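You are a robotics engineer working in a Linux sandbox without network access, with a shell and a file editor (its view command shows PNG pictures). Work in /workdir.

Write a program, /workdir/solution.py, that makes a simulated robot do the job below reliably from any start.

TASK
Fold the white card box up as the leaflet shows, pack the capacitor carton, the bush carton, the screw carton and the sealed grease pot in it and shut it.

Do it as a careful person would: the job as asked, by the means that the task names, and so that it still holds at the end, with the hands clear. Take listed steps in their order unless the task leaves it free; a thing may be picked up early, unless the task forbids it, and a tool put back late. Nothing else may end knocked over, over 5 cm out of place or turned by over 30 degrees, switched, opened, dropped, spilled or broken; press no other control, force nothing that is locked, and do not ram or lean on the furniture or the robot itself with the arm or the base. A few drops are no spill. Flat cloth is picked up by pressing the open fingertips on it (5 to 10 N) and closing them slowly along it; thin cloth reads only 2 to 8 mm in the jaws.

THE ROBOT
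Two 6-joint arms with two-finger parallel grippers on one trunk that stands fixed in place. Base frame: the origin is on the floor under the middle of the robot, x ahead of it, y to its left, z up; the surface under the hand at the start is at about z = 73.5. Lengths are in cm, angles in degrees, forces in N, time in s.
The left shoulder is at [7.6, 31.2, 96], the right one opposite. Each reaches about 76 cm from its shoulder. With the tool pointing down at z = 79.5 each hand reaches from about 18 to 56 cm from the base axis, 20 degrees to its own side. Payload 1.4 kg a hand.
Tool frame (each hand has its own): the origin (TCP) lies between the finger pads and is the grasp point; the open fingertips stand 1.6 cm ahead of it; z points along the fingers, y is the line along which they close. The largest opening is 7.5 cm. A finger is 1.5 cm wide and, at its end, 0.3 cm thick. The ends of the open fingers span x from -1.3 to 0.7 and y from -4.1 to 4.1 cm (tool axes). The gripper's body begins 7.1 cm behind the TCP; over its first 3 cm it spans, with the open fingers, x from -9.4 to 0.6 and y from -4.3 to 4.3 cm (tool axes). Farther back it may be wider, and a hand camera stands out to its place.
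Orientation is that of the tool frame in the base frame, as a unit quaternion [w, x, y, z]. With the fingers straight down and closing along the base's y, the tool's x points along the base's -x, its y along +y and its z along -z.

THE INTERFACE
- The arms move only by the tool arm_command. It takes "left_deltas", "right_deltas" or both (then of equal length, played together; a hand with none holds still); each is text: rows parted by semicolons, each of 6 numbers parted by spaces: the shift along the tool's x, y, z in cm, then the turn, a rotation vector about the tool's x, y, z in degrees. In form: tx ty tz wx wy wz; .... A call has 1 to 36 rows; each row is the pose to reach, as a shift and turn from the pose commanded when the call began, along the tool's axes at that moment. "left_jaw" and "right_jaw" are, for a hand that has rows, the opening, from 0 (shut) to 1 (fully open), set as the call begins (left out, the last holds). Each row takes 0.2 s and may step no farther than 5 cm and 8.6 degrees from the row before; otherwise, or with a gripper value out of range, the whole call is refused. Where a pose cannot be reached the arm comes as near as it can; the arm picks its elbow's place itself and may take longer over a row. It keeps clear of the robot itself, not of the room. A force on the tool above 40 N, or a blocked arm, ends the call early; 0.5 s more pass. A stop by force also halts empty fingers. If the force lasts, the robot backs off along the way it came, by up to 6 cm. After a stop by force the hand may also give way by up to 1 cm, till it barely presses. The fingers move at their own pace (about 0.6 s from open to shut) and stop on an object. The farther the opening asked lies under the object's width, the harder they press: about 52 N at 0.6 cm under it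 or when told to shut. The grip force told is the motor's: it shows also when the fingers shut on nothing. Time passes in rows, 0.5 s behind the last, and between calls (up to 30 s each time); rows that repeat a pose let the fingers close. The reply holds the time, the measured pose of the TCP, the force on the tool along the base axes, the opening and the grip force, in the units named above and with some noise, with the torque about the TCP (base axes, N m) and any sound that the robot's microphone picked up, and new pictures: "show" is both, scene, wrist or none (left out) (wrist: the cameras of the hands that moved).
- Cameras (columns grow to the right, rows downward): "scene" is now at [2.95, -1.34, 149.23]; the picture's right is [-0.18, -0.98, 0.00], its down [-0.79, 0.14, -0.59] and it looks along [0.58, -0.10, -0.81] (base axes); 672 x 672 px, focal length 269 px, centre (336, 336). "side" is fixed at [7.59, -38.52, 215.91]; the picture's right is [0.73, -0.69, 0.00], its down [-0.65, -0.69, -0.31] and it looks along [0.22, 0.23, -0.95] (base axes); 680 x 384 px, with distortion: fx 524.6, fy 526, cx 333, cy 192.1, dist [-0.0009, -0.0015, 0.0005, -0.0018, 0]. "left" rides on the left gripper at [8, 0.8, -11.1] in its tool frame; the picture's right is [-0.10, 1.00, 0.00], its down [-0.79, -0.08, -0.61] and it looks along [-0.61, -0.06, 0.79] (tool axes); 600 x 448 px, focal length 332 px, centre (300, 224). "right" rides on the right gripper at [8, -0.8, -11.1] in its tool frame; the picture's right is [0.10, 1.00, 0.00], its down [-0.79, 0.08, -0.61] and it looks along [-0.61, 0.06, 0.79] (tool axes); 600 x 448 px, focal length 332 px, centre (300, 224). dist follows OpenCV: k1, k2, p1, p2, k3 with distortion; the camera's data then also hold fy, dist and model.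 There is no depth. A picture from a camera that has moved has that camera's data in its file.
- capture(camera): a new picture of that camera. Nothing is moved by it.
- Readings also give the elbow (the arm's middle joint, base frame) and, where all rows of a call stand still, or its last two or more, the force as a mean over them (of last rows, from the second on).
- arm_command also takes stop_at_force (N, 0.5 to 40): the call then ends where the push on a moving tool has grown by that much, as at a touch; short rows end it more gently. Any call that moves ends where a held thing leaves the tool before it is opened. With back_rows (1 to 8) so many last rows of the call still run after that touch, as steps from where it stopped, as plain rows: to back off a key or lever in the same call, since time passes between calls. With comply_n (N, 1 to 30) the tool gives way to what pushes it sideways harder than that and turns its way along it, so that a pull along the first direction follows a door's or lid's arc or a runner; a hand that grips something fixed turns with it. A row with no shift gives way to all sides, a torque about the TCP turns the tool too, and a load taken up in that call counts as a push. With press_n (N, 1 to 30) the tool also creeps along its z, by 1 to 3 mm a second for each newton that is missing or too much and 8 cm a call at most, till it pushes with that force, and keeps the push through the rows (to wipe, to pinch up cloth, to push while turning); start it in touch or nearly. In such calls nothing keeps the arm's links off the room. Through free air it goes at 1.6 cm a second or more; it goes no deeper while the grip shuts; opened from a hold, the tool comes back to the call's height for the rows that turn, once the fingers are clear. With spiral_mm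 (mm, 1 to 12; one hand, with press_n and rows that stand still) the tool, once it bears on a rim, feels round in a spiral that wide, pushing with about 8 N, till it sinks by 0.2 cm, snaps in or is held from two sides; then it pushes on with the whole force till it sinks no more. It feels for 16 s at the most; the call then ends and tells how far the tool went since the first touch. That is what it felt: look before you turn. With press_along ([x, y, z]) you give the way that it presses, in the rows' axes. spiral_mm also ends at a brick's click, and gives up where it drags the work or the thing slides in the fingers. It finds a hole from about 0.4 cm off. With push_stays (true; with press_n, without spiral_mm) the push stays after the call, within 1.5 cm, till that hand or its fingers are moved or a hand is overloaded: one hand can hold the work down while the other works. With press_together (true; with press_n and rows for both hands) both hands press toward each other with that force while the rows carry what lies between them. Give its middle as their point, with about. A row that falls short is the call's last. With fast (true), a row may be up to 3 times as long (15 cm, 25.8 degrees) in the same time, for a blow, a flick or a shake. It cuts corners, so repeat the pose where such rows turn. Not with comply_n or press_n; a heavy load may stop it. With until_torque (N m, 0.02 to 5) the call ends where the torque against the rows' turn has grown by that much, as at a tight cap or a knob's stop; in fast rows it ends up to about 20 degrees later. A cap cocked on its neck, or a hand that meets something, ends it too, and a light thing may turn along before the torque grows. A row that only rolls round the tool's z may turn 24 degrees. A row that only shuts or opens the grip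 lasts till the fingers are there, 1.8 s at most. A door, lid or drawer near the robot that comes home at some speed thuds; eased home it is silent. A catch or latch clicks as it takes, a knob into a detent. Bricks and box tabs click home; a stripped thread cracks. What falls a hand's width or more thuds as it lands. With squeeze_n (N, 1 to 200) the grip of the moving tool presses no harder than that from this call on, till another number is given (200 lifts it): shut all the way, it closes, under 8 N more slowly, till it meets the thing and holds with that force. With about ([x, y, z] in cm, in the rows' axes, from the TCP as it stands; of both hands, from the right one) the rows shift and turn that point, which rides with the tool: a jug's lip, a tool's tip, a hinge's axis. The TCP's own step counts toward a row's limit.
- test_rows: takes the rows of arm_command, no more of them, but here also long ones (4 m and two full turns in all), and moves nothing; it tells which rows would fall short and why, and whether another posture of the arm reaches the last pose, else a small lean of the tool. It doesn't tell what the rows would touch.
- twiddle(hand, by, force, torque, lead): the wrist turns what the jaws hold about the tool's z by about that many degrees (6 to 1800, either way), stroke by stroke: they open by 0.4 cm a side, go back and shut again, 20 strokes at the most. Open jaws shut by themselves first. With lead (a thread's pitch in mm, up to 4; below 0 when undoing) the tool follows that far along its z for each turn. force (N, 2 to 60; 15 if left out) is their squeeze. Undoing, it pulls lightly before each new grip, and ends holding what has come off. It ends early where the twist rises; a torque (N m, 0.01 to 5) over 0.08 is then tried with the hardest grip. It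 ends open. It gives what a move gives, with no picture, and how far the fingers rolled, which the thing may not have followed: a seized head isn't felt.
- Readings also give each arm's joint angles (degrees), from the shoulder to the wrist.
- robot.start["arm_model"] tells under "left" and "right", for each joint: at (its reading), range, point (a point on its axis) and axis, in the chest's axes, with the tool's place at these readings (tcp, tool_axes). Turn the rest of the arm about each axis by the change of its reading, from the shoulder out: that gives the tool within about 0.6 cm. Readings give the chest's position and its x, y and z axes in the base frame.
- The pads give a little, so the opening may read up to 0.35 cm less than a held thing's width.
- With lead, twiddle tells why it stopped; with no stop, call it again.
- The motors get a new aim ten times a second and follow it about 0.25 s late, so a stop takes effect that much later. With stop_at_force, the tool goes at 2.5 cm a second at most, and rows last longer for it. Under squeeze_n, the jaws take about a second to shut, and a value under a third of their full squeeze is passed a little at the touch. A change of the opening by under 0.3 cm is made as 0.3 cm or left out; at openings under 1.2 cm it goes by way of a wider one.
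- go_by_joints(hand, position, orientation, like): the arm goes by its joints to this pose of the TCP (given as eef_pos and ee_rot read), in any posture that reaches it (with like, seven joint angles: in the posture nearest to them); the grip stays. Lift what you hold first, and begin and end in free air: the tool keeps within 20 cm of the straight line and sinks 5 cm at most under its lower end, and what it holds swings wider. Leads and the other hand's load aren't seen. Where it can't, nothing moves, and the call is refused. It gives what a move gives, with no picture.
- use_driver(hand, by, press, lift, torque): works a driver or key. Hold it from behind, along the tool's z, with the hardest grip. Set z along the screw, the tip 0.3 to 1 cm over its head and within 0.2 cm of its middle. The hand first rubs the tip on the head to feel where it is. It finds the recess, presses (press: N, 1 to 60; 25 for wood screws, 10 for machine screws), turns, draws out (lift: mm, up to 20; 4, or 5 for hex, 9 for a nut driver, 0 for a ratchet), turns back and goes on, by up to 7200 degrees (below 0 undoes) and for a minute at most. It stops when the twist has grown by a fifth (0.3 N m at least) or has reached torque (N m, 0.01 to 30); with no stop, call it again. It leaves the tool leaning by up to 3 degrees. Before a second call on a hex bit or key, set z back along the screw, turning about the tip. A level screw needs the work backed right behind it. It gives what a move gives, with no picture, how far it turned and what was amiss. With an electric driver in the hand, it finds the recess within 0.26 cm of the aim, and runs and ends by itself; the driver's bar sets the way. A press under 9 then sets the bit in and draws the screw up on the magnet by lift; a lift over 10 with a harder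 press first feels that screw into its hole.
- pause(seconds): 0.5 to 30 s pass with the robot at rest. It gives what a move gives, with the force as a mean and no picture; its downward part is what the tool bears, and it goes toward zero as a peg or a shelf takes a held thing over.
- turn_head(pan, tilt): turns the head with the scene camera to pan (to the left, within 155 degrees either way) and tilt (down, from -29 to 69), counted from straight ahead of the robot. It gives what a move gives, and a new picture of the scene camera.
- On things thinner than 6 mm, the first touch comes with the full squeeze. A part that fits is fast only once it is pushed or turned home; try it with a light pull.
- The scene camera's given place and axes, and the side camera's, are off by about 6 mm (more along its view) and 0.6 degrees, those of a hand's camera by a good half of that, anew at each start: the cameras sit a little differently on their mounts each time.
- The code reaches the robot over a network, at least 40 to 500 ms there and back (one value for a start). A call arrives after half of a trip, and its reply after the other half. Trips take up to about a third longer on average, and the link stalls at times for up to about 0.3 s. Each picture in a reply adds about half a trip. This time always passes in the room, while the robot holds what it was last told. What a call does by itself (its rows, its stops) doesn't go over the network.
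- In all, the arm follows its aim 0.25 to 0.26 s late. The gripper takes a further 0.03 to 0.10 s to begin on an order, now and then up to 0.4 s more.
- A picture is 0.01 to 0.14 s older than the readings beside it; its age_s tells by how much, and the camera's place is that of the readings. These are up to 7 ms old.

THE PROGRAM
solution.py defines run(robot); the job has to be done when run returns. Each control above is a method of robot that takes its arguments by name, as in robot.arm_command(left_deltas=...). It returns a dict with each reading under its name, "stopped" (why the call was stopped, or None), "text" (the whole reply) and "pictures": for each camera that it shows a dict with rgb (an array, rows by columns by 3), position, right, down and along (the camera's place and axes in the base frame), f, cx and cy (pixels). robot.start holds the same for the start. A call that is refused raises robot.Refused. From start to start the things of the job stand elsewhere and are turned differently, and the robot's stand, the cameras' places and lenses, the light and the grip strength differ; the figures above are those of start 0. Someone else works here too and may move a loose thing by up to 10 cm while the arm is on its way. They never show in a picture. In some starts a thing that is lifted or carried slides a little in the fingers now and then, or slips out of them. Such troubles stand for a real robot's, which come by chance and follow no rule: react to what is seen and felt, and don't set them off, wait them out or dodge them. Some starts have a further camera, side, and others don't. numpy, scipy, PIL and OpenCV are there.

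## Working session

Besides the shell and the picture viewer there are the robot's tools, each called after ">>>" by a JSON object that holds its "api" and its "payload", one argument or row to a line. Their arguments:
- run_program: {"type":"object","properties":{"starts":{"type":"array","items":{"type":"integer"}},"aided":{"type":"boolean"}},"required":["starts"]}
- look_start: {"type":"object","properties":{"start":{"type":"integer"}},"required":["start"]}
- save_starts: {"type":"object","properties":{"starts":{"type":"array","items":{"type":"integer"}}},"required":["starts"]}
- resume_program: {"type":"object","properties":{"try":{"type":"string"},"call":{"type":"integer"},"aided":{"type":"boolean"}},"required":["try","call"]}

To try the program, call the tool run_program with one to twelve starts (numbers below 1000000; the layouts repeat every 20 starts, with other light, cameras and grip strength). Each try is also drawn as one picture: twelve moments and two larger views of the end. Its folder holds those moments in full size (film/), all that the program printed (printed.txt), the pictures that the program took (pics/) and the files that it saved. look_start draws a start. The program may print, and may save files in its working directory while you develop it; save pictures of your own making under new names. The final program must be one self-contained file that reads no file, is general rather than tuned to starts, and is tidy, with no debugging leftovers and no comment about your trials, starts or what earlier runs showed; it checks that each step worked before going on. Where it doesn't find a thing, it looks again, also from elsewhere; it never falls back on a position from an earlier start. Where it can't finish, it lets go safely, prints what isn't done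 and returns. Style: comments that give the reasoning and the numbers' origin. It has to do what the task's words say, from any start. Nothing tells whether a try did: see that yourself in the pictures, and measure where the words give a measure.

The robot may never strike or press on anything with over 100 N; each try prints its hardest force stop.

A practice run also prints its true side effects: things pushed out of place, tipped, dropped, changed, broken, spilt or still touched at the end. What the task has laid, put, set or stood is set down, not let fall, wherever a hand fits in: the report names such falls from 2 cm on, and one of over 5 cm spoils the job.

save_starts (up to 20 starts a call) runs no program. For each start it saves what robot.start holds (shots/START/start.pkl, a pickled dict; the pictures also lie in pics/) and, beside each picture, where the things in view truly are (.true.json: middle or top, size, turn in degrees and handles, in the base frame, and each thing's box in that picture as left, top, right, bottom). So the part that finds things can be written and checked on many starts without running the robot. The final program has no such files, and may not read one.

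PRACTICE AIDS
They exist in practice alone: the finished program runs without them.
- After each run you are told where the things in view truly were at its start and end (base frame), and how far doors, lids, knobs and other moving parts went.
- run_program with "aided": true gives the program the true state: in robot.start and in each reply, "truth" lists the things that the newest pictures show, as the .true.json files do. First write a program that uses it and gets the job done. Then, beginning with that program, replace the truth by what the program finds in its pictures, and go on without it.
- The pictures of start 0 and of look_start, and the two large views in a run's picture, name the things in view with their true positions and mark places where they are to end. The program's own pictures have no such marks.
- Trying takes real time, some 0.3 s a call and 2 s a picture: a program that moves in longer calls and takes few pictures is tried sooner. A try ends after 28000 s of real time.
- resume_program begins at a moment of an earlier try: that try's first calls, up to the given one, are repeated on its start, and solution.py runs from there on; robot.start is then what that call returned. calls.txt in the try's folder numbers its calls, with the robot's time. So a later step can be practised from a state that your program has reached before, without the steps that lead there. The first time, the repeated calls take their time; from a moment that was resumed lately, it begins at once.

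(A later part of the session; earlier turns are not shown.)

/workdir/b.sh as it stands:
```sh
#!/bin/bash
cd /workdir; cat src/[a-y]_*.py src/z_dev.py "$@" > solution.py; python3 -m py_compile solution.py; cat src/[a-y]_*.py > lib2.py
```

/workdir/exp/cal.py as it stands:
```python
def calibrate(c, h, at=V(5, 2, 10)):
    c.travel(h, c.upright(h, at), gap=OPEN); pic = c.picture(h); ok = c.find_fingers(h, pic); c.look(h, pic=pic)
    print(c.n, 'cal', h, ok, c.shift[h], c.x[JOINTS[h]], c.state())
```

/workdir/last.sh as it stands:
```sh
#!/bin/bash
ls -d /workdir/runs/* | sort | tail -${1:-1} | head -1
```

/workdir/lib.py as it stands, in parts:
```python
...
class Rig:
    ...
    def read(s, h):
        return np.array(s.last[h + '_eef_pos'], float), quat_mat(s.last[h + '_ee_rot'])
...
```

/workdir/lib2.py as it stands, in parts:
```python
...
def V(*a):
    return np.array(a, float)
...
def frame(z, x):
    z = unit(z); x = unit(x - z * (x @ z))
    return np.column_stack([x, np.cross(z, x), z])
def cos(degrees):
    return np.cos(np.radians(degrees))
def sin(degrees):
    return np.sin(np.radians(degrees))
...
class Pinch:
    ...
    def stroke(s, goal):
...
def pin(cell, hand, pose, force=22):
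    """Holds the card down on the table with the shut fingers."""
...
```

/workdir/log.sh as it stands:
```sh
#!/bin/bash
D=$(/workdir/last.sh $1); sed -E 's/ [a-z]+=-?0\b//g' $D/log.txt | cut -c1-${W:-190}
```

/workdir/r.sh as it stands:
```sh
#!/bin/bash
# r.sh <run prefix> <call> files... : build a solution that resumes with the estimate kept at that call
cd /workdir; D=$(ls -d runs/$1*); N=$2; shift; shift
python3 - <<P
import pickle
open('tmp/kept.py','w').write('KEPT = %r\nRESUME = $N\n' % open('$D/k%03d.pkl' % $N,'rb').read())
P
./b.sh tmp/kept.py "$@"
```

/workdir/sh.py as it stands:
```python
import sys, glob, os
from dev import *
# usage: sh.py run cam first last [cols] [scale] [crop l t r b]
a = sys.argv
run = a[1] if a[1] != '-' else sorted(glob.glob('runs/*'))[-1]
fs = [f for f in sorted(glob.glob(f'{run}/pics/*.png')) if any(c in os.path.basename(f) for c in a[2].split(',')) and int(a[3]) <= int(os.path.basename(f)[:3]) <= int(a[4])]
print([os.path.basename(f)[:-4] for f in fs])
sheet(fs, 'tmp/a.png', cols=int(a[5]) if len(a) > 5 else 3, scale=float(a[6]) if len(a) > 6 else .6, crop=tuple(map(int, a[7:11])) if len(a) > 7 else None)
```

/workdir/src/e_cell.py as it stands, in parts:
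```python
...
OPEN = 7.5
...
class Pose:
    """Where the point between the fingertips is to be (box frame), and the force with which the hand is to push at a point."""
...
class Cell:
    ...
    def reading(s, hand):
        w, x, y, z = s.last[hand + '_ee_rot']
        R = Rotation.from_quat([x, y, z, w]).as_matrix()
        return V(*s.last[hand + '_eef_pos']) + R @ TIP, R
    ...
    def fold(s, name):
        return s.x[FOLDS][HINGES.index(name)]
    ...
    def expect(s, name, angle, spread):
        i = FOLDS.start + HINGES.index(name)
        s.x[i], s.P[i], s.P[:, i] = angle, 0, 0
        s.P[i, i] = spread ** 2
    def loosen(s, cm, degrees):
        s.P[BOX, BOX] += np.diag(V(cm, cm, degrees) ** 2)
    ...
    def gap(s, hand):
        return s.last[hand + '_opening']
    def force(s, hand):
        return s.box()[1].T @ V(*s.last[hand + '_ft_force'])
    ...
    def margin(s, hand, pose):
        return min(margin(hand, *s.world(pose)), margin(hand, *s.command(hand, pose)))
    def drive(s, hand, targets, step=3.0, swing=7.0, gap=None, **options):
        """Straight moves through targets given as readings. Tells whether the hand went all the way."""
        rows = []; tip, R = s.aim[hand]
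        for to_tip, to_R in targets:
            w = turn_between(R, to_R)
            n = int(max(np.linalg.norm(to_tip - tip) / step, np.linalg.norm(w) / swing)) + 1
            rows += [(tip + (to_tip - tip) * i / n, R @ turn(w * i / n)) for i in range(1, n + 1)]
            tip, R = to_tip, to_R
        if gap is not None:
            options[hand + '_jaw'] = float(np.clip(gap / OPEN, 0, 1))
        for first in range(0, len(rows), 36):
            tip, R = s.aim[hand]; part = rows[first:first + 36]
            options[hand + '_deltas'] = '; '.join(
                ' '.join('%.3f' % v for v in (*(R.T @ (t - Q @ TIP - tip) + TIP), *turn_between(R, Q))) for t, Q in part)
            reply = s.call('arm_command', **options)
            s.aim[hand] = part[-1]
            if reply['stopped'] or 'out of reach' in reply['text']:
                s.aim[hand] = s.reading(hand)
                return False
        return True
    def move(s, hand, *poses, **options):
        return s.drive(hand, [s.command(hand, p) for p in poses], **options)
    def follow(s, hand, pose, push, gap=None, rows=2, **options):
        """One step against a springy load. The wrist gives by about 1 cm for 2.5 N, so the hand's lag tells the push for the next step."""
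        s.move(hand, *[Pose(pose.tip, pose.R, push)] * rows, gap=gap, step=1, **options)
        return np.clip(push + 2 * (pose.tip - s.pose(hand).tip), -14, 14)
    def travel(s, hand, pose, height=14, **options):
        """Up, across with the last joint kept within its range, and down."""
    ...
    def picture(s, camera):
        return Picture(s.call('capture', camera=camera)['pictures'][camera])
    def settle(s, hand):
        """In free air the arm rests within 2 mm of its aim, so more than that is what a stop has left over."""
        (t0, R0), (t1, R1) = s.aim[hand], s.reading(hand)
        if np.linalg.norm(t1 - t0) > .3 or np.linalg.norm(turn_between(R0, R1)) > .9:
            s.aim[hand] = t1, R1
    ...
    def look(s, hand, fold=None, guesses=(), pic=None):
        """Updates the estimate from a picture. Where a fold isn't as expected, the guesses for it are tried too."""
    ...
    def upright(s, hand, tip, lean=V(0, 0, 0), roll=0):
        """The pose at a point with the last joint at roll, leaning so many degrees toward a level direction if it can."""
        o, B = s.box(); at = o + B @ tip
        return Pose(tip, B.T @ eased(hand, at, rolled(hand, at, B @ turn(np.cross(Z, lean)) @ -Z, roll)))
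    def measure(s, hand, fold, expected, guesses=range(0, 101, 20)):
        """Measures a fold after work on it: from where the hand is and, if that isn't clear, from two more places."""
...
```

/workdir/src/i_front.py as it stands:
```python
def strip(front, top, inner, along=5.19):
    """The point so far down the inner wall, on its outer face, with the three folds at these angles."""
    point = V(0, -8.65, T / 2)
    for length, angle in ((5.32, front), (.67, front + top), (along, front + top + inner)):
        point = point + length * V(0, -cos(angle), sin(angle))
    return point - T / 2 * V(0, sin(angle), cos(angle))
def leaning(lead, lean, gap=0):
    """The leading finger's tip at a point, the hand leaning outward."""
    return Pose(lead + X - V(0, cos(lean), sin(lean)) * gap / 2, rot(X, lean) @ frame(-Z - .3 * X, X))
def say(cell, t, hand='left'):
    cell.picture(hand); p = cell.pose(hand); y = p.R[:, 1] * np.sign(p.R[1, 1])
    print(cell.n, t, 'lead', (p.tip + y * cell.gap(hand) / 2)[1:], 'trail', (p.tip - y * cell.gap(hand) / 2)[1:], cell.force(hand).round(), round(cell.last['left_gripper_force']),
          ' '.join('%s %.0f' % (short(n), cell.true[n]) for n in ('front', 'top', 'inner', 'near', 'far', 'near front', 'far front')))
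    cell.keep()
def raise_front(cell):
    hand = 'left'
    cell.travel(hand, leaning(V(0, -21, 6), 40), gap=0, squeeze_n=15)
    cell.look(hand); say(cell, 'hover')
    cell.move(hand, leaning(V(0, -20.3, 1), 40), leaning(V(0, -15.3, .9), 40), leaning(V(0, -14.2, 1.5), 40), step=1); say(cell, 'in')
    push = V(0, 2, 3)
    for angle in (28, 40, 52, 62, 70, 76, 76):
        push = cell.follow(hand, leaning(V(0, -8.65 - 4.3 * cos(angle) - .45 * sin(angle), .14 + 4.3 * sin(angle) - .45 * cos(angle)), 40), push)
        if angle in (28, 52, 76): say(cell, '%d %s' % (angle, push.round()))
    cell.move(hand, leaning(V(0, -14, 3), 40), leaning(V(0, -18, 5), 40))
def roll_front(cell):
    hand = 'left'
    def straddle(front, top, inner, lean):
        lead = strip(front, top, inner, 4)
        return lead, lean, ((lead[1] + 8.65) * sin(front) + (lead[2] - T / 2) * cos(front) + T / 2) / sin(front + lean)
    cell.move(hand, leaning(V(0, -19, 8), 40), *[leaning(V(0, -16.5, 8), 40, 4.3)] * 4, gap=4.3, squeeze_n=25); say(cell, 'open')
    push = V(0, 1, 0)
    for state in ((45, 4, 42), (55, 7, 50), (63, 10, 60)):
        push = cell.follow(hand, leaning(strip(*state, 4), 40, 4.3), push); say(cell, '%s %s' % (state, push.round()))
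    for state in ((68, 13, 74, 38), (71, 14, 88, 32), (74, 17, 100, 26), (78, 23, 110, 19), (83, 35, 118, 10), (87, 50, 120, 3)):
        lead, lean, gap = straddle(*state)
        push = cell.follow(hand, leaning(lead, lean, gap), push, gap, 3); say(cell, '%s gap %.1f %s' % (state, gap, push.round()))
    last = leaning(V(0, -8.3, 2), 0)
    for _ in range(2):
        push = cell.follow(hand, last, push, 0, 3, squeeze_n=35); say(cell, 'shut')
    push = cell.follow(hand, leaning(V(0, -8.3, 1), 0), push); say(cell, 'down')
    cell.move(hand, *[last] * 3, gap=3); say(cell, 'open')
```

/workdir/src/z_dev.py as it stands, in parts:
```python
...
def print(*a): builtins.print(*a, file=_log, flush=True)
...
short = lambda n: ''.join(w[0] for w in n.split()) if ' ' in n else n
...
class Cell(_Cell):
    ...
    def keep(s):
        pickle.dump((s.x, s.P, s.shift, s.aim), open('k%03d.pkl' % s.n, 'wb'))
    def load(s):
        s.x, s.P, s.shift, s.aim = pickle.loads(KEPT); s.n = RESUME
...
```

>>> {"api": "resume_program", "payload": {
  "try": "046_start5",
  "call": 223,
  "aided": true
}}

```text
start 5: the program ran to its end; ended at 440 s after 45 calls; force stops 0; side effects: kitbox is still touched; kitbox roll is still touched; kitbox inner is still touched; picture: runs/047_start5/film.png
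truly, at the start (base frame, cm): white card box middle [41.6, -18.5, 73.6], turned -171.0 degrees; capacitor carton middle [58.9, 30.7, 75.8], turned -7.0 degrees; white card box inside top [41.6, -18.7, 73.8], turned -171.0 degrees; bush carton middle [65.2, 24.0, 75.7], turned -7.0 degrees; screw carton middle [57.6, 19.8, 75.6], turned -7.0 degrees; sealed grease pot middle [64.0, 14.0, 75.7], turned -7.0 degrees; white card box right front ear middle [28.1, -9.2, 73.6], turned to -0.0 degrees (shut 90.0, open 0.0); white card box front wall middle [39.8, -7.3, 73.6], turned to -0.0 degrees (shut 90.0, open 0.0); white card box wall top middle [39.3, -4.4, 73.6], turned to -0.0 degrees (shut 90.0, open 0.0); white card box inner wall middle [38.9, -1.5, 73.6], turned to -0.0 degrees (shut 90.0, open 0.0); white card box right side middle [29.9, -20.4, 73.6], turned to 0.0 degrees (shut 90.0, open 0.0); white card box left front ear middle [51.4, -5.6, 73.6], turned to -0.0 degrees (shut 90.0, open 0.0); white card box left side middle [53.2, -16.7, 73.6], turned to 0.0 degrees (shut 90.0, open 0.0); white card box right back ear middle [31.7, -31.5, 73.6], turned to 0.0 degrees (shut 90.0, open 0.0); white card box back wall middle [43.3, -29.7, 73.6], turned to -0.0 degrees (shut 90.0, open 0.0); white card box left back ear middle [55.0, -27.8, 73.6], turned to 0.0 degrees (shut 90.0, open 0.0)
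truly, at the end (base frame, cm): white card box middle [43.9, -20.5, 73.6], turned -163.0 degrees; capacitor carton middle [58.9, 30.7, 75.8], turned -7.0 degrees; white card box inside top [44.0, -20.7, 73.8], turned -163.0 degrees; bush carton middle [65.2, 24.0, 75.7], turned -7.0 degrees; screw carton middle [57.6, 19.8, 75.6], turned -7.0 degrees; sealed grease pot middle [64.0, 14.0, 75.7], turned -7.0 degrees; white card box wall top middle [40.3, -8.8, 78.0], turned to 3.1 degrees (shut 90.0, open 0.0); white card box front wall middle [40.9, -10.6, 75.7], turned to 49.7 degrees (shut 90.0, open 0.0); white card box inner wall middle [40.4, -8.9, 80.8], turned to 45.2 degrees (shut 90.0, open 0.0); white card box right front ear middle [34.3, -14.8, 77.3], turned to 90.7 degrees (shut 90.0, open 0.0); white card box right back ear middle [39.0, -30.6, 77.3], turned to 92.6 degrees (shut 90.0, open 0.0); white card box right side middle [34.1, -23.5, 76.1], turned to 65.5 degrees (shut 90.0, open 0.0); white card box back wall middle [47.2, -31.4, 73.6], turned to 0.0 degrees (shut 90.0, open 0.0); white card box left front ear middle [48.3, -10.5, 77.0], turned to 89.8 degrees (shut 90.0, open 0.0); white card box left back ear middle [53.1, -26.1, 77.0], turned to 95.5 degrees (shut 90.0, open 0.0); white card box left side middle [53.4, -17.6, 76.2], turned to 72.9 degrees (shut 90.0, open 0.0)
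truly, parts that move: white card box right front ear turns from 90 (shut) to 0 (open) degrees: -0 at the start, -0 to 96.2 on the way, 90.7 at the end; white card box front wall turns from 90 (shut) to 0 (open) degrees: -0 at the start, -0 to 89.6 on the way, 49.7 at the end; white card box wall top turns from 90 (shut) to 0 (open) degrees: -0 at the start, -5.2 to 14.9 on the way, 3.1 at the end; white card box inner wall turns from 90 (shut) to 0 (open) degrees: -0 at the start, -0 to 83.4 on the way, 45.2 at the end; white card box right side turns from 90 (shut) to 0 (open) degrees: 0 at the start, 0 to 65.5 on the way, 65.5 at the end; white card box left front ear turns from 90 (shut) to 0 (open) degrees: -0 at the start, -0 to 89.8 on the way, 89.8 at the end; white card box left side turns from 90 (shut) to 0 (open) degrees: 0 at the start, 0 to 78.5 on the way, 72.9 at the end; white card box right back ear turns from 90 (shut) to 0 (open) degrees: 0 at the start, 0 to 92.8 on the way, 92.6 at the end
```

```bash
cd /workdir && W=200 ./log.sh; python3 sh.py - left 0 999 5 .45 >/dev/null
```

```text
226 hover lead [-20.9   6.1] trail [-20.9   6.1] [ 0. -0.  4.] 45 front 0 top 2 inner 37 near 65 far 78 nf 92 ff 90
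228 in lead [-15.03   0.84] trail [-15.03   0.84] [ 2. -5.  2.] 44 front 5 top 7 inner 63 near 65 far 78 nf 92 ff 90
230 28 [-0.  6.  6.] lead [-14.62   0.44] trail [-14.62   0.44] [ -0. -16.   3.] 44 front 3 top 9 inner 70 near 65 far 78 nf 92 ff 90
233 52 [ 2.  2. -0.] lead [-8.08  7.5 ] trail [-8.08  7.5 ] [ 1. -3.  0.] 45 front 76 top 4 inner 41 near 65 far 73 nf 92 ff 90
237 76 [  4.  -5. -10.] lead [-9.37  5.2 ] trail [-9.37  5.2 ] [-2. -9. 22.] 44 front 64 top 15 inner 98 near 65 far 73 nf 96 ff 90
239 76 [  4.  -6. -11.] lead [-9.78  4.81] trail [-9.78  4.81] [-2. -8. 22.] 44 front 62 top 15 inner 98 near 65 far 73 nf 93 ff 90
242 open lead [-16.57   7.95] trail [-19.88   5.18] [ 2. -2.  2.] 0 front 27 top 3 inner 48 near 66 far 73 nf 83 ff 90
244 (45, 4, 42) [ 0.  1. -1.] lead [-12.77   8.76] trail [-16.04   5.94] [ 1. -3.  2.] 0 front 27 top 3 inner 48 near 66 far 73 nf 83 ff 90
246 (55, 7, 50) [-0.  1. -1.] lead [-10.64   8.96] trail [-13.93   6.16] [ 1. -3.  1.] 0 front 27 top 3 inner 48 near 66 far 73 nf 83 ff 90
248 (63, 10, 60) [-0.  1. -0.] lead [-8.84  8.35] trail [-12.16   5.59] [ 1. -4.  1.] 0 front 37 top 5 inner 57 near 66 far 73 nf 83 ff 90
250 (68, 13, 74, 38) gap 4.5 [-0.  2. -0.] lead [-7.54  7.38] trail [-11.01   4.74] [ 1. -5.  2.] 1 front 52 top 4 inner 49 near 66 far 73 nf 83 ff 90
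252 (71, 14, 88, 32) gap 4.4 [-0.  5.  1.] lead [-7.99  5.8 ] trail [-11.84   3.75] [  1. -12.   9.] 2 front 40 top 4 inner 49 near 66 far 73 nf 83 ff 90
254 (74, 17, 100, 26) gap 4.0 [ 0.  4. -0.] lead [-5.61  6.  ] trail [-9.15  4.15] [ 0. -2.  2.] 1 front 66 top 1 inner 42 near 66 far 73 nf 83 ff 90
256 (78, 23, 110, 19) gap 3.4 [ 0.  3. -1.] lead [-5.74  4.5 ] trail [-8.91  3.33] [ 2. -7.  1.] 1 front 67 top 1 inner 36 near 66 far 73 nf 83 ff 90
   ! 257 stopped in row 4 (left hand): the held thing left the tool; the commanded pose is now the  []
258 (83, 35, 118, 10) gap 2.5 [-0.  6. -2.] lead [-8.06  2.98] trail [-10.53   2.68] [-1. -2.  2.] 1 front 56 top 3 inner 45 near 66 far 73 nf 83 ff 90
260 (87, 50, 120, 3) gap 1.5 [-1.  6. -4.] lead [-7.66  3.06] trail [-9.28  2.98] [  2. -12.  16.] 10 front 69 top 2 inner 38 near 66 far 73 nf 83 ff 90
262 shut lead [-7.14  3.53] trail [-7.43  3.52] [-1. -3. 21.] 58 front 89 top -5 inner 2 near 66 far 73 nf 91 ff 90
264 shut lead [-7.26  3.43] trail [-7.55  3.41] [ 0. -4. 25.] 35 front 89 top -4 inner 2 near 66 far 73 nf 91 ff 90
266 down lead [-7.71  2.57] trail [-8.    2.57] [ 2. -7. 32.] 35 front 89 top -4 inner 2 near 66 far 73 nf 91 ff 90
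268 open lead [-8.22  2.23] trail [-11.23   2.4 ] [-1. -2.  6.] 2 front 50 top 3 inner 48 near 66 far 73 nf 91 ff 90
```

```bash
cd /workdir
python3 - <<'P'
s=open('src/i_front.py').read()
i=s.index('def raise_front'); j=s.index('def roll_front')
s=s[:i]+'''def raise_front(cell):
    hand = 'left'
    def holding(front, slope, along=2.2):
        return leaning(strip(front, 3, slope - front - 3, along) + T / 2 * V(0, sin(slope), cos(slope)), 90 - slope)
    cell.travel(hand, holding(0, cell.fold('inner'), 8), gap=2.4, squeeze_n=30)
    cell.loosen(.2, .5); cell.look(hand); say(cell, 'hover')
    hook = cell.fold('inner')
    cell.move(hand, holding(0, hook, 6.5), holding(0, hook), step=1.5)
    cell.move(hand, *[holding(0, hook)] * 5, gap=0); say(cell, 'grasp')
    push = V(0, 0, 3)
    for front in (12, 24, 36, 48, 58, 66, 73, 73):
        pose = holding(front, min(hook + front, 95))
        push = cell.follow(hand, pose, push)
        if front in (24, 48, 73): say(cell, '%d %s %.0f' % (front, push.round(), cell.margin(hand, pose)))
    cell.move(hand, holding(58, 90), *[holding(42, 75)] * 3, step=1); say(cell, 'back')
    cell.move(hand, *[holding(42, 75)] * 3, holding(42, 75, 8), gap=3); say(cell, 'let go')
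'''+s[j:]
s=s.replace('''    cell.move(hand, leaning(V(0, -19, 8), 40), *[leaning(V(0, -16.5, 8), 40, 4.3)] * 4, gap=4.3, squeeze_n=25); say(cell, 'open')
    push = V(0, 1, 0)
    for state in ((45, 4, 42), (55, 7, 50), (63, 10, 60)):
''','''    cell.move(hand, leaning(V(0, -18.5, 11), 30, 4.3), *[leaning(V(0, -18.5, 6.6), 40, 4.3)] * 2, gap=4.3, squeeze_n=25); say(cell, 'open')
    push = V(0, 1, 0)
    for state in ((36, 4, 36), (46, 5, 44), (55, 7, 52), (63, 10, 62)):
''')
open('src/i_front.py','w').write(s)
P
cat > exp/p4.py <<'P'
def run(robot):
    c = Cell(robot); c.load()
    c.travel('right', c.upright('right', V(0, 4, 10))); c.loosen(.3, 1); c.look('right')
    pin(c, 'right', Pose(V(3.3, 1.5, T), frame(-Z - .42 * Y, X))); c.keep()
    raise_front(c)
    roll_front(c)
P
./r.sh 045 243 exp/cal.py exp/p4.py
```

```text
(no output)
```

>>> {"api": "resume_program", "payload": {
  "try": "045_start5",
  "call": 243,
  "aided": true
}}

```text
start 5: the program ran to its end; ended at 464 s after 49 calls; force stops 2, the hardest at 44 N; side effects: kitbox is still touched; kitbox inner is still touched; kitbox left back ear is still touched; picture: runs/048_start5/film.png
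truly, at the start (base frame, cm): white card box middle [41.6, -18.5, 73.6], turned -171.0 degrees; capacitor carton middle [58.9, 30.7, 75.8], turned -7.0 degrees; white card box inside top [41.6, -18.7, 73.8], turned -171.0 degrees; bush carton middle [65.2, 24.0, 75.7], turned -7.0 degrees; screw carton middle [57.6, 19.8, 75.6], turned -7.0 degrees; sealed grease pot middle [64.0, 14.0, 75.7], turned -7.0 degrees; white card box right front ear middle [28.1, -9.2, 73.6], turned to -0.0 degrees (shut 90.0, open 0.0); white card box front wall middle [39.8, -7.3, 73.6], turned to -0.0 degrees (shut 90.0, open 0.0); white card box wall top middle [39.3, -4.4, 73.6], turned to -0.0 degrees (shut 90.0, open 0.0); white card box inner wall middle [38.9, -1.5, 73.6], turned to -0.0 degrees (shut 90.0, open 0.0); white card box right side middle [29.9, -20.4, 73.6], turned to 0.0 degrees (shut 90.0, open 0.0); white card box left front ear middle [51.4, -5.6, 73.6], turned to -0.0 degrees (shut 90.0, open 0.0); white card box left side middle [53.2, -16.7, 73.6], turned to 0.0 degrees (shut 90.0, open 0.0); white card box right back ear middle [31.7, -31.5, 73.6], turned to 0.0 degrees (shut 90.0, open 0.0); white card box back wall middle [43.3, -29.7, 73.6], turned to -0.0 degrees (shut 90.0, open 0.0); white card box left back ear middle [55.0, -27.8, 73.6], turned to 0.0 degrees (shut 90.0, open 0.0)
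truly, at the end (base frame, cm): white card box middle [42.7, -19.5, 73.6], turned -162.0 degrees; capacitor carton middle [58.9, 30.7, 75.8], turned -7.0 degrees; white card box inside top [42.8, -19.7, 73.8], turned -162.0 degrees; bush carton middle [65.2, 24.0, 75.7], turned -7.0 degrees; screw carton middle [57.6, 19.8, 75.6], turned -7.0 degrees; sealed grease pot middle [64.0, 14.0, 75.7], turned -7.0 degrees; white card box wall top middle [40.7, -13.1, 79.0], turned to 14.0 degrees (shut 90.0, open 0.0); white card box inner wall middle [41.5, -15.8, 79.1], turned to 59.3 degrees (shut 90.0, open 0.0); white card box front wall middle [40.3, -12.1, 76.2], turned to 109.1 degrees (shut 90.0, open 0.0); white card box right back ear middle [37.8, -29.7, 77.3], turned to 92.7 degrees (shut 90.0, open 0.0); white card box right side middle [32.8, -22.7, 76.0], turned to 63.3 degrees (shut 90.0, open 0.0); white card box back wall middle [46.1, -30.3, 73.7], turned to 0.0 degrees (shut 90.0, open 0.0); white card box right front ear middle [32.3, -16.8, 76.6], turned to 151.5 degrees (shut 90.0, open 0.0); white card box left front ear middle [49.6, -11.3, 76.6], turned to 151.6 degrees (shut 90.0, open 0.0); white card box left back ear middle [52.5, -24.9, 77.3], turned to 95.0 degrees (shut 90.0, open 0.0); white card box left side middle [52.6, -16.4, 76.0], turned to 63.4 degrees (shut 90.0, open 0.0)
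truly, parts that move: white card box right front ear turns from 90 (shut) to 0 (open) degrees: -0 at the start, -0 to 151.8 on the way, 151.5 at the end; white card box front wall turns from 90 (shut) to 0 (open) degrees: -0 at the start, -0.1 to 109.1 on the way, 109.1 at the end; white card box wall top turns from 90 (shut) to 0 (open) degrees: -0 at the start, -0 to 15.7 on the way, 14 at the end; white card box inner wall turns from 90 (shut) to 0 (open) degrees: -0 at the start, -0 to 96.1 on the way, 59.3 at the end; white card box right side turns from 90 (shut) to 0 (open) degrees: 0 at the start, 0 to 71.6 on the way, 63.3 at the end; white card box left front ear turns from 90 (shut) to 0 (open) degrees: -0 at the start, -0 to 151.9 on the way, 151.6 at the end; white card box left side turns from 90 (shut) to 0 (open) degrees: 0 at the start, 0 to 73 on the way, 63.4 at the end; white card box right back ear turns from 90 (shut) to 0 (open) degrees: 0 at the start, 0 to 92.8 on the way, 92.7 at the end
```

```bash
cd /workdir && W=200 ./log.sh; python3 sh.py - left 0 999 5 .45 >/dev/null
```

```text
247 pin right [-1.19  5.66 23.4 ] sink 0.00 [3.33 2.19 0.17]
250 hover lead [-19.07   7.25] trail [-20.81   5.59] [-0. -0.  2.] 0 front 0 top 2 inner 49 near 65 far 73 nf 92 ff 90
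253 grasp lead [-16.09   1.8 ] trail [-16.25   1.65] [ 3. -5.  4.] 31 front -0 top 0 inner 47 near 65 far 73 nf 92 ff 90
256 24 [-0.  0.  3.] 43 lead [-14.84   4.79] trail [-15.05   4.71] [ 0. -3. -1.] 30 front 22 top 4 inner 49 near 65 far 73 nf 92 ff 90
259 48 [-0.  2.  2.] 14 lead [-12.72   7.01] trail [-12.93   7.03] [ 2. -8. -2.] 30 front 45 top 4 inner 51 near 65 far 73 nf 92 ff 90
   ! 262  ['left hand out of reach, approached as far as the arm can: row 1 (row 1: joint 4 at its end (1 is at the shoulder); short by 0.7 cm and 0.0 degrees)']
263 73 [-1.  6.  1.] -14 lead [-11.11   8.19] trail [-11.33   8.21] [ 2. -4.  3.] 30 front 67 top -0 inner 29 near 65 far 73 nf 92 ff 90
   ! 264  ["left hand out of reach, approached as far as the arm can: row 2 (row 2: the arm can't take that pose from this posture; short by 1.1 cm and 2.0 degree"]
265 73 [-1.  8.  0.] -14 lead [-11.41   8.34] trail [-11.66   8.36] [ 2. -3.  4.] 30 front 56 top 2 inner 42 near 65 far 73 nf 92 ff 90
267 back lead [-14.48   4.63] trail [-14.73   4.57] [-1. -3.  3.] 31 front 19 top 3 inner 61 near 65 far 73 nf 92 ff 90
269 let go lead [-11.69  11.76] trail [-14.52  10.72] [ 2. -4. -1.] 0 front 33 top 3 inner 50 near 65 far 73 nf 92 ff 90
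271 open lead [-15.72   5.82] trail [-18.78   2.72] [ 1. -1.  3.] 0 front 33 top 3 inner 50 near 65 far 73 nf 92 ff 90
273 (36, 4, 36) [ 1. -5.  1.] lead [-11.93   7.28] trail [-14.94   4.18] [ 1. -4.  1.] 0 front 51 top 4 inner 58 near 65 far 73 nf 92 ff 90
275 (46, 5, 44) [ 1. -8.  4.] lead [-11.01   7.17] trail [-14.17   4.23] [-0. -4.  2.] 0 front 57 top 5 inner 66 near 65 far 73 nf 92 ff 90
277 (55, 7, 52) [  2. -10.   6.] lead [-9.39  7.47] trail [-12.6    4.59] [ 1. -5.  1.] 0 front 69 top 5 inner 67 near 65 far 73 nf 92 ff 90
279 (63, 10, 62) [  2. -13.   8.] lead [-7.2   7.55] trail [-10.4    4.65] [-0. -2.  3.] 0 front 84 top 5 inner 68 near 65 far 73 nf 94 ff 90
281 (68, 13, 74, 38) gap 4.5 [  3. -14.  10.] lead [-5.77  7.04] trail [-9.07  4.2 ] [ 2. -5.  4.] 0 front 96 top 6 inner 67 near 68 far 73 nf 114 ff 114
283 (71, 14, 88, 32) gap 4.4 [  3. -14.   9.] lead [-5.28  6.56] trail [-8.89  4.1 ] [  1. -13.  14.] 0 front 100 top 11 inner 69 near 70 far 69 nf 123 ff 127
285 (74, 17, 100, 26) gap 4.0 [  3. -14.   8.] lead [-5.24  6.14] trail [-8.82  4.28] [  1. -19.  26.] 0 front 100 top 14 inner 71 near 71 far 69 nf 126 ff 128
287 (78, 23, 110, 19) gap 3.4 [  3. -14.   5.] lead [-5.48  5.42] trail [-8.91  4.19] [  1. -12.  30.] 0 front 101 top 16 inner 73 near 72 far 70 nf 129 ff 130
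289 (83, 35, 118, 10) gap 2.5 [  2. -14.   1.] lead [-5.79  5.02] trail [-8.48  4.51] [  1. -10.  38.] 13 front 101 top 12 inner 74 near 69 far 71 nf 136 ff 133
   ! 290 stopped in row 2 (left hand): the force on the tool passed its limit at 41 N (the readings []
291 (87, 50, 120, 3) gap 1.5 [  3. -14.  -7.] lead [-5.05  6.34] trail [-8.26  5.68] [-1.  0. 13.] 3 front 101 top 11 inner 75 near 70 far 71 nf 135 ff 134
   ! 292 stopped in row 9 (left hand): the force on the tool passed its limit at 44 N (the readings []
```

```bash
cd /workdir
python3 - <<'P'
s=open('src/e_cell.py').read()
s=s.replace('''            if reply['stopped'] or 'out of reach' in reply['text']:
                s.aim[hand] = s.reading(hand)
                return False
''','''            if reply['stopped'] or 'out of reach' in reply['text']:
                if reply['stopped'] or np.linalg.norm(s.reading(hand)[0] - s.aim[hand][0]) > 4:
                    s.aim[hand] = s.reading(hand)
                return False
''')
open('src/e_cell.py','w').write(s)
s=open('src/i_front.py').read()
s=s.replace("frame(-Z - .3 * X, X))","frame(-Z - .5 * X, X))")
s=s.replace("min(hook + front, 95)","min(hook + front, 88)")
s=s.replace("cell.move(hand, holding(58, 90), *[holding(42, 75)] * 3, step=1)","cell.move(hand, holding(58, 88), *[holding(36, 85)] * 3, step=1)")
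s=s.replace("*[holding(42, 75)] * 3, holding(42, 75, 8), gap=3)","*[holding(36, 85)] * 3, holding(36, 85, 8), gap=3); cell.settle(hand)")
i=s.index("    cell.move(hand, leaning(V(0, -18.5, 11)"); j=s.index("        lead, lean, gap = straddle(*state)")
s=s[:i]+'''    cell.move(hand, leaning(V(0, -18, 11), 30, 5.5), *[leaning(V(0, -17, 7), 40, 5.5)] * 2, gap=5.5, squeeze_n=25); say(cell, 'open')
    push = V(0, 1, 0)
    for state in ((36, 4, 52), (48, 6, 62), (58, 9, 74), (64, 12, 86)):
        push = cell.follow(hand, leaning(strip(*state, 4), 40, 5.5), push); say(cell, '%s %s' % (state, push.round()))
    for state in ((69, 14, 94, 32), (74, 17, 102, 26), (78, 23, 110, 19), (83, 35, 118, 10), (87, 50, 120, 3)):
'''+s[j:]
open('src/i_front.py','w').write(s)
P
cat > exp/p4.py <<'P'
def run(robot):
    c = Cell(robot); c.load()
    raise_front(c)
    roll_front(c)
P
./r.sh 048 247 exp/cal.py exp/p4.py
```

```text
(no output)
```

>>> {"api": "resume_program", "payload": {
  "try": "048_start5",
  "call": 247,
  "aided": true
}}

```text
start 5: the program ran to its end; ended at 463 s after 41 calls; force stops 2, the hardest at 43 N; side effects: kitbox is still touched; kitbox roll is still touched; kitbox inner is still touched; picture: runs/049_start5/film.png
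truly, at the start (base frame, cm): white card box middle [41.6, -18.5, 73.6], turned -171.0 degrees; capacitor carton middle [58.9, 30.7, 75.8], turned -7.0 degrees; white card box inside top [41.6, -18.7, 73.8], turned -171.0 degrees; bush carton middle [65.2, 24.0, 75.7], turned -7.0 degrees; screw carton middle [57.6, 19.8, 75.6], turned -7.0 degrees; sealed grease pot middle [64.0, 14.0, 75.7], turned -7.0 degrees; white card box right front ear middle [28.1, -9.2, 73.6], turned to -0.0 degrees (shut 90.0, open 0.0); white card box front wall middle [39.8, -7.3, 73.6], turned to -0.0 degrees (shut 90.0, open 0.0); white card box wall top middle [39.3, -4.4, 73.6], turned to -0.0 degrees (shut 90.0, open 0.0); white card box inner wall middle [38.9, -1.5, 73.6], turned to -0.0 degrees (shut 90.0, open 0.0); white card box right side middle [29.9, -20.4, 73.6], turned to 0.0 degrees (shut 90.0, open 0.0); white card box left front ear middle [51.4, -5.6, 73.6], turned to -0.0 degrees (shut 90.0, open 0.0); white card box left side middle [53.2, -16.7, 73.6], turned to 0.0 degrees (shut 90.0, open 0.0); white card box right back ear middle [31.7, -31.5, 73.6], turned to 0.0 degrees (shut 90.0, open 0.0); white card box back wall middle [43.3, -29.7, 73.6], turned to -0.0 degrees (shut 90.0, open 0.0); white card box left back ear middle [55.0, -27.8, 73.6], turned to 0.0 degrees (shut 90.0, open 0.0)
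truly, at the end (base frame, cm): white card box middle [42.9, -19.9, 73.6], turned -162.0 degrees; capacitor carton middle [58.9, 30.7, 75.8], turned -7.0 degrees; white card box inside top [43.0, -20.1, 73.8], turned -162.0 degrees; bush carton middle [65.2, 24.0, 75.7], turned -7.0 degrees; screw carton middle [57.6, 19.8, 75.6], turned -7.0 degrees; sealed grease pot middle [64.0, 14.0, 75.7], turned -7.0 degrees; white card box wall top middle [40.5, -12.3, 79.3], turned to 9.0 degrees (shut 90.0, open 0.0); white card box inner wall middle [41.3, -14.8, 79.5], turned to 76.0 degrees (shut 90.0, open 0.0); white card box front wall middle [40.4, -11.9, 76.3], turned to 95.7 degrees (shut 90.0, open 0.0); white card box right back ear middle [38.8, -29.9, 77.0], turned to 92.6 degrees (shut 90.0, open 0.0); white card box right side middle [33.6, -22.9, 76.2], turned to 74.9 degrees (shut 90.0, open 0.0); white card box right front ear middle [33.7, -16.1, 76.8], turned to 128.6 degrees (shut 90.0, open 0.0); white card box left front ear middle [47.7, -11.1, 76.8], turned to 119.0 degrees (shut 90.0, open 0.0); white card box back wall middle [46.4, -30.7, 73.7], turned to 0.0 degrees (shut 90.0, open 0.0); white card box left back ear middle [52.0, -25.5, 76.9], turned to 94.9 degrees (shut 90.0, open 0.0); white card box left side middle [52.2, -16.9, 76.2], turned to 76.9 degrees (shut 90.0, open 0.0)
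truly, parts that move: white card box right front ear turns from 90 (shut) to 0 (open) degrees: -0 at the start, -0 to 131.6 on the way, 128.6 at the end; white card box front wall turns from 90 (shut) to 0 (open) degrees: -0 at the start, -0 to 95.7 on the way, 95.7 at the end; white card box wall top turns from 90 (shut) to 0 (open) degrees: -0 at the start, -0.2 to 11.4 on the way, 9 at the end; white card box inner wall turns from 90 (shut) to 0 (open) degrees: -0 at the start, -0 to 78.7 on the way, 76 at the end; white card box right side turns from 90 (shut) to 0 (open) degrees: 0 at the start, 0 to 74.9 on the way, 74.9 at the end; white card box left front ear turns from 90 (shut) to 0 (open) degrees: -0 at the start, -0 to 119 on the way, 119 at the end; white card box left side turns from 90 (shut) to 0 (open) degrees: 0 at the start, 0 to 77.3 on the way, 76.9 at the end; white card box right back ear turns from 90 (shut) to 0 (open) degrees: 0 at the start, 0 to 92.8 on the way, 92.6 at the end
```

```bash
cd /workdir && W=200 ./log.sh; python3 sh.py - left 0 999 5 .45 >/dev/null
```

```text
250 hover lead [-19.16   7.25] trail [-20.89   5.57] [1. 1. 4.] 0 front 0 top 2 inner 49 near 65 far 73 nf 92 ff 90
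253 grasp lead [-16.11   1.8 ] trail [-16.27   1.65] [ 1. -0.  1.] 30 front -0 top 2 inner 47 near 65 far 73 nf 92 ff 90
256 24 [-0.  0.  3.] 31 lead [-14.81   4.83] trail [-15.02   4.76] [ 1. -4. -1.] 30 front 24 top 3 inner 48 near 65 far 73 nf 92 ff 90
259 48 [-0.  1.  3.] 37 lead [-12.88   6.86] trail [-13.1    6.86] [ 1. -5. -2.] 31 front 45 top 3 inner 44 near 65 far 73 nf 92 ff 90
263 73 [-1.  4.  2.] 29 lead [-10.76   8.17] trail [-11.01   8.17] [ 3. -8. -1.] 30 front 68 top 0 inner 22 near 65 far 73 nf 92 ff 90
265 73 [-1.  4.  2.] 29 lead [-10.71   8.21] trail [-10.96   8.2 ] [ 1. -6. -2.] 30 front 69 top -0 inner 21 near 65 far 73 nf 92 ff 90
267 back lead [-13.87   5.83] trail [-14.09   5.81] [-1.  5.  0.] 30 front 33 top 2 inner 53 near 65 far 73 nf 92 ff 90
269 let go lead [-12.79  11.62] trail [-15.8   11.37] [-0.  1. -2.] 0 front 33 top 2 inner 49 near 65 far 73 nf 92 ff 90
271 open lead [-17.     6.99] trail [-21.25   3.44] [1. 0. 2.] 0 front 33 top 2 inner 49 near 65 far 73 nf 92 ff 90
273 (36, 4, 52) [-0.  1. -0.] lead [-13.32   7.98] trail [-17.52   4.37] [ 1. -3.  2.] 0 front 41 top 3 inner 55 near 65 far 73 nf 92 ff 90
275 (48, 6, 62) [-0.  1. -0.] lead [-11.12   8.25] trail [-15.36   4.68] [ 0. -4.  2.] 0 front 53 top 4 inner 63 near 65 far 73 nf 92 ff 90
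277 (58, 9, 74) [-0.  1. -1.] lead [-8.66  8.05] trail [-12.9    4.48] [ 1. -6.  2.] 0 front 67 top 6 inner 75 near 65 far 73 nf 92 ff 90
279 (64, 12, 86) [-0.  1. -1.] lead [-7.22  7.27] trail [-11.43   3.66] [ 1. -3.  4.] 0 front 75 top 8 inner 87 near 65 far 73 nf 96 ff 90
281 (69, 14, 94, 32) gap 4.2 [-0. -1. -3.] lead [-5.94  6.93] trail [-9.56  4.49] [ 1. -5.  4.] 1 front 86 top 8 inner 85 near 67 far 74 nf 113 ff 100
283 (74, 17, 102, 26) gap 4.0 [ 0. -2. -5.] lead [-5.35  6.25] trail [-8.86  4.33] [ 3. -8. 12.] 3 front 95 top 9 inner 84 near 72 far 76 nf 129 ff 115
285 (78, 23, 110, 19) gap 3.4 [ 0. -3. -7.] lead [-5.6   5.45] trail [-8.97  4.2 ] [  5. -10.  26.] 12 front 95 top 10 inner 85 near 73 far 77 nf 131 ff 116
   ! 286 stopped in row 4 (left hand): the force on the tool passed its limit at 42 N (the readings []
287 (83, 35, 118, 10) gap 2.5 [  1.  -5. -14.] lead [-4.93  6.27] trail [-8.81  5.3 ] [ 1.  1. 14.] 0 front 96 top 11 inner 85 near 74 far 77 nf 132 ff 118
   ! 288 stopped in row 7 (left hand): the force on the tool passed its limit at 43 N (the readings []
```

```bash
cd /workdir
cat > exp/p4.py <<'P'
def run(robot):
    c = Cell(robot); c.load(); c.allow = 3
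    def say(s, t, v=None):
        c.picture('right') if t[:2] in ('le', 'to') else None
        print(c.n, t, c.force('right').round(), c.gap('right'), ' '.join('%s %.0f' % (short(n), c.true.get(n, -99)) for n in (s.name, s.name + ' front', s.name + ' back', 'front', 'back')))
    Pinch.say = say
    for w in ('near', 'far'):
        p = Pinch(c, 'right', w)
        c.travel('right', p.pose(0, OPEN, 0, 7), height=7, gap=OPEN); c.loosen(.3, 1); c.look('right')
        p.stroke(163)
        for e in (' front', ' back'): c.expect(w + e, -35, 15)
        c.measure('right', w, 87); print(c.state())
    c.keep()
P
./r.sh 041 129 exp/cal.py exp/p4.py
```

```text
(no output)
```

>>> {"api": "resume_program", "payload": {
  "try": "041_start5",
  "call": 129,
  "aided": true
}}

```text
start 5: the program ran to its end; ended at 233 s after 29 calls; force stops 0; side effects: none; picture: runs/050_start5/film.png
truly, at the start (base frame, cm): white card box middle [41.6, -18.5, 73.6], turned -171.0 degrees; capacitor carton middle [58.9, 30.7, 75.8], turned -7.0 degrees; white card box inside top [41.6, -18.7, 73.8], turned -171.0 degrees; bush carton middle [65.2, 24.0, 75.7], turned -7.0 degrees; screw carton middle [57.6, 19.8, 75.6], turned -7.0 degrees; sealed grease pot middle [64.0, 14.0, 75.7], turned -7.0 degrees; white card box right front ear middle [28.1, -9.2, 73.6], turned to -0.0 degrees (shut 90.0, open 0.0); white card box front wall middle [39.8, -7.3, 73.6], turned to -0.0 degrees (shut 90.0, open 0.0); white card box wall top middle [39.3, -4.4, 73.6], turned to -0.0 degrees (shut 90.0, open 0.0); white card box inner wall middle [38.9, -1.5, 73.6], turned to -0.0 degrees (shut 90.0, open 0.0); white card box right side middle [29.9, -20.4,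 73.6], turned to 0.0 degrees (shut 90.0, open 0.0); white card box left front ear middle [51.4, -5.6, 73.6], turned to -0.0 degrees (shut 90.0, open 0.0); white card box left side middle [53.2, -16.7, 73.6], turned to 0.0 degrees (shut 90.0, open 0.0); white card box right back ear middle [31.7, -31.5, 73.6], turned to 0.0 degrees (shut 90.0, open 0.0); white card box back wall middle [43.3, -29.7, 73.6], turned to -0.0 degrees (shut 90.0, open 0.0); white card box left back ear middle [55.0, -27.8, 73.6], turned to 0.0 degrees (shut 90.0, open 0.0)
truly, at the end (base frame, cm): white card box middle [38.2, -20.4, 73.7], turned -167.0 degrees; capacitor carton middle [58.9, 30.7, 75.8], turned -7.0 degrees; white card box inside top [38.2, -20.5, 73.8], turned -167.0 degrees; bush carton middle [65.2, 24.0, 75.7], turned -7.0 degrees; screw carton middle [57.6, 19.8, 75.6], turned -7.0 degrees; sealed grease pot middle [64.0, 14.0, 75.7], turned -7.0 degrees; white card box left side middle [47.6, -18.3, 76.3], turned to 80.7 degrees (shut 90.0, open 0.0); white card box right side middle [28.3, -22.6, 76.1], turned to 68.8 degrees (shut 90.0, open 0.0); white card box back wall middle [40.7, -31.4, 73.7], turned to -0.0 degrees (shut 90.0, open 0.0); white card box left back ear middle [49.9, -29.3, 76.3], turned to 1.0 degrees (shut 90.0, open 0.0); white card box front wall middle [35.7, -9.3, 73.7], turned to 0.1 degrees (shut 90.0, open 0.0); white card box left front ear middle [45.1, -7.3, 76.3], turned to 0.9 degrees (shut 90.0, open 0.0); white card box wall top middle [35.1, -6.4, 73.7], turned to 0.9 degrees (shut 90.0, open 0.0); white card box right back ear middle [30.7, -33.6, 76.1], turned to -0.9 degrees (shut 90.0, open 0.0); white card box right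 front ear middle [25.9, -11.6, 76.1], turned to -0.9 degrees (shut 90.0, open 0.0); white card box inner wall middle [34.5, -3.7, 74.7], turned to 21.4 degrees (shut 90.0, open 0.0)
truly, parts that move: white card box right front ear turns from 90 (shut) to 0 (open) degrees: -0 at the start, -0.9 to -0 on the way, -0.9 at the end; white card box front wall turns from 90 (shut) to 0 (open) degrees: -0 at the start, -0 to 0.1 on the way, 0.1 at the end; white card box wall top turns from 90 (shut) to 0 (open) degrees: -0 at the start, -0 to 0.9 on the way, 0.9 at the end; white card box inner wall turns from 90 (shut) to 0 (open) degrees: -0 at the start, -0 to 21.4 on the way, 21.4 at the end; white card box right side turns from 90 (shut) to 0 (open) degrees: 0 at the start, 0 to 123.8 on the way, 68.8 at the end; white card box left front ear turns from 90 (shut) to 0 (open) degrees: -0 at the start, -13.4 to 0.9 on the way, 0.9 at the end; white card box left side turns from 90 (shut) to 0 (open) degrees: 0 at the start, 0 to 142.4 on the way, 80.7 at the end; white card box right back ear turns from 90 (shut) to 0 (open) degrees: 0 at the start, -0.9 to 0 on the way, -0.9 at the end
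```

```bash
cd /workdir && W=200 ./log.sh; python3 sh.py - right 0 999 4 .55
```

```text
134 down a=4.5 sink 0.10 [ 5. -0. 26.] 7.42 near 69 nf -1 nb -1 front 0 back 0
135 shut rise 2.7 [ 4. -1. 24.] 7.38 near 71 nf -1 nb -1 front 0 back 0
137 to 86: 24 6.7 [ 5. -2. 24.] 6.23 near 89 nf -1 nb -1 front 0 back 0
139 to 104: 30 5.5 [ 4. -1. 24.] 5.08 near 106 nf -1 nb -1 front 0 back 0
141 to 121: 34 4.0 [ 4. -1. 24.] 3.67 near 124 nf -1 nb -1 front 0 back 0
143 near ok +1 (37, 37) 2.3 [near 73/69 nf -35/-1 nb -35/-1] boxerr -0.0 -0.1 -0.2 m107
[top 2/1 inner 20/22 near 73/69 nf -35/-1 nb -35/-1 far 75/75] boxerr -0.0 -0.1 -0.2 m107
147 down a=5.0 sink 0.00 [-6. -1. 27.] 7.42 far 75 ff -0 fb -0 front 0 back 0
148 shut rise 2.4 [-3. -1. 26.] 7.38 far 85 ff -0 fb -0 front 0 back 0
150 to 97: 29 6.4 [-1. -3. 24.] 5.87 far 107 ff -0 fb -0 front 0 back 0
152 to 119: 34 4.6 [-1. -1. 23.] 4.03 far 133 ff -0 fb -0 front 0 back 0
154 to 142: 33 3.3 [ 0. -1. 20.] 3.02 far 140 ff -10 fb -10 front 0 back 0
156 to 164: 19 2.3 [-2.  1. 17.] 1.91 far 142 ff -13 fb -14 front 0 back 0
158 far ok +1 (29, 29) 1.9 [nf -31/-1 nb -35/-1 far 81/81 ff -35/1 fb -35/1] boxerr 0.3 0.1 -0.5 m105
[inner 21/22 near 71/69 nf -31/-1 nb -35/-1 far 81/81 ff -35/1 fb -35/1] boxerr 0.3 0.1 -0.5 m105
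['158_right', '160_right', '166_right', '168_right', '171_right', '173_right', '175_right', '181_right', '183_right', '185_right', '187_right', '189_right']
```

```bash
cd /workdir && python3 sh.py - right 175 187 3 .75
```

```text
['175_right', '181_right', '183_right', '185_right', '187_right']
```

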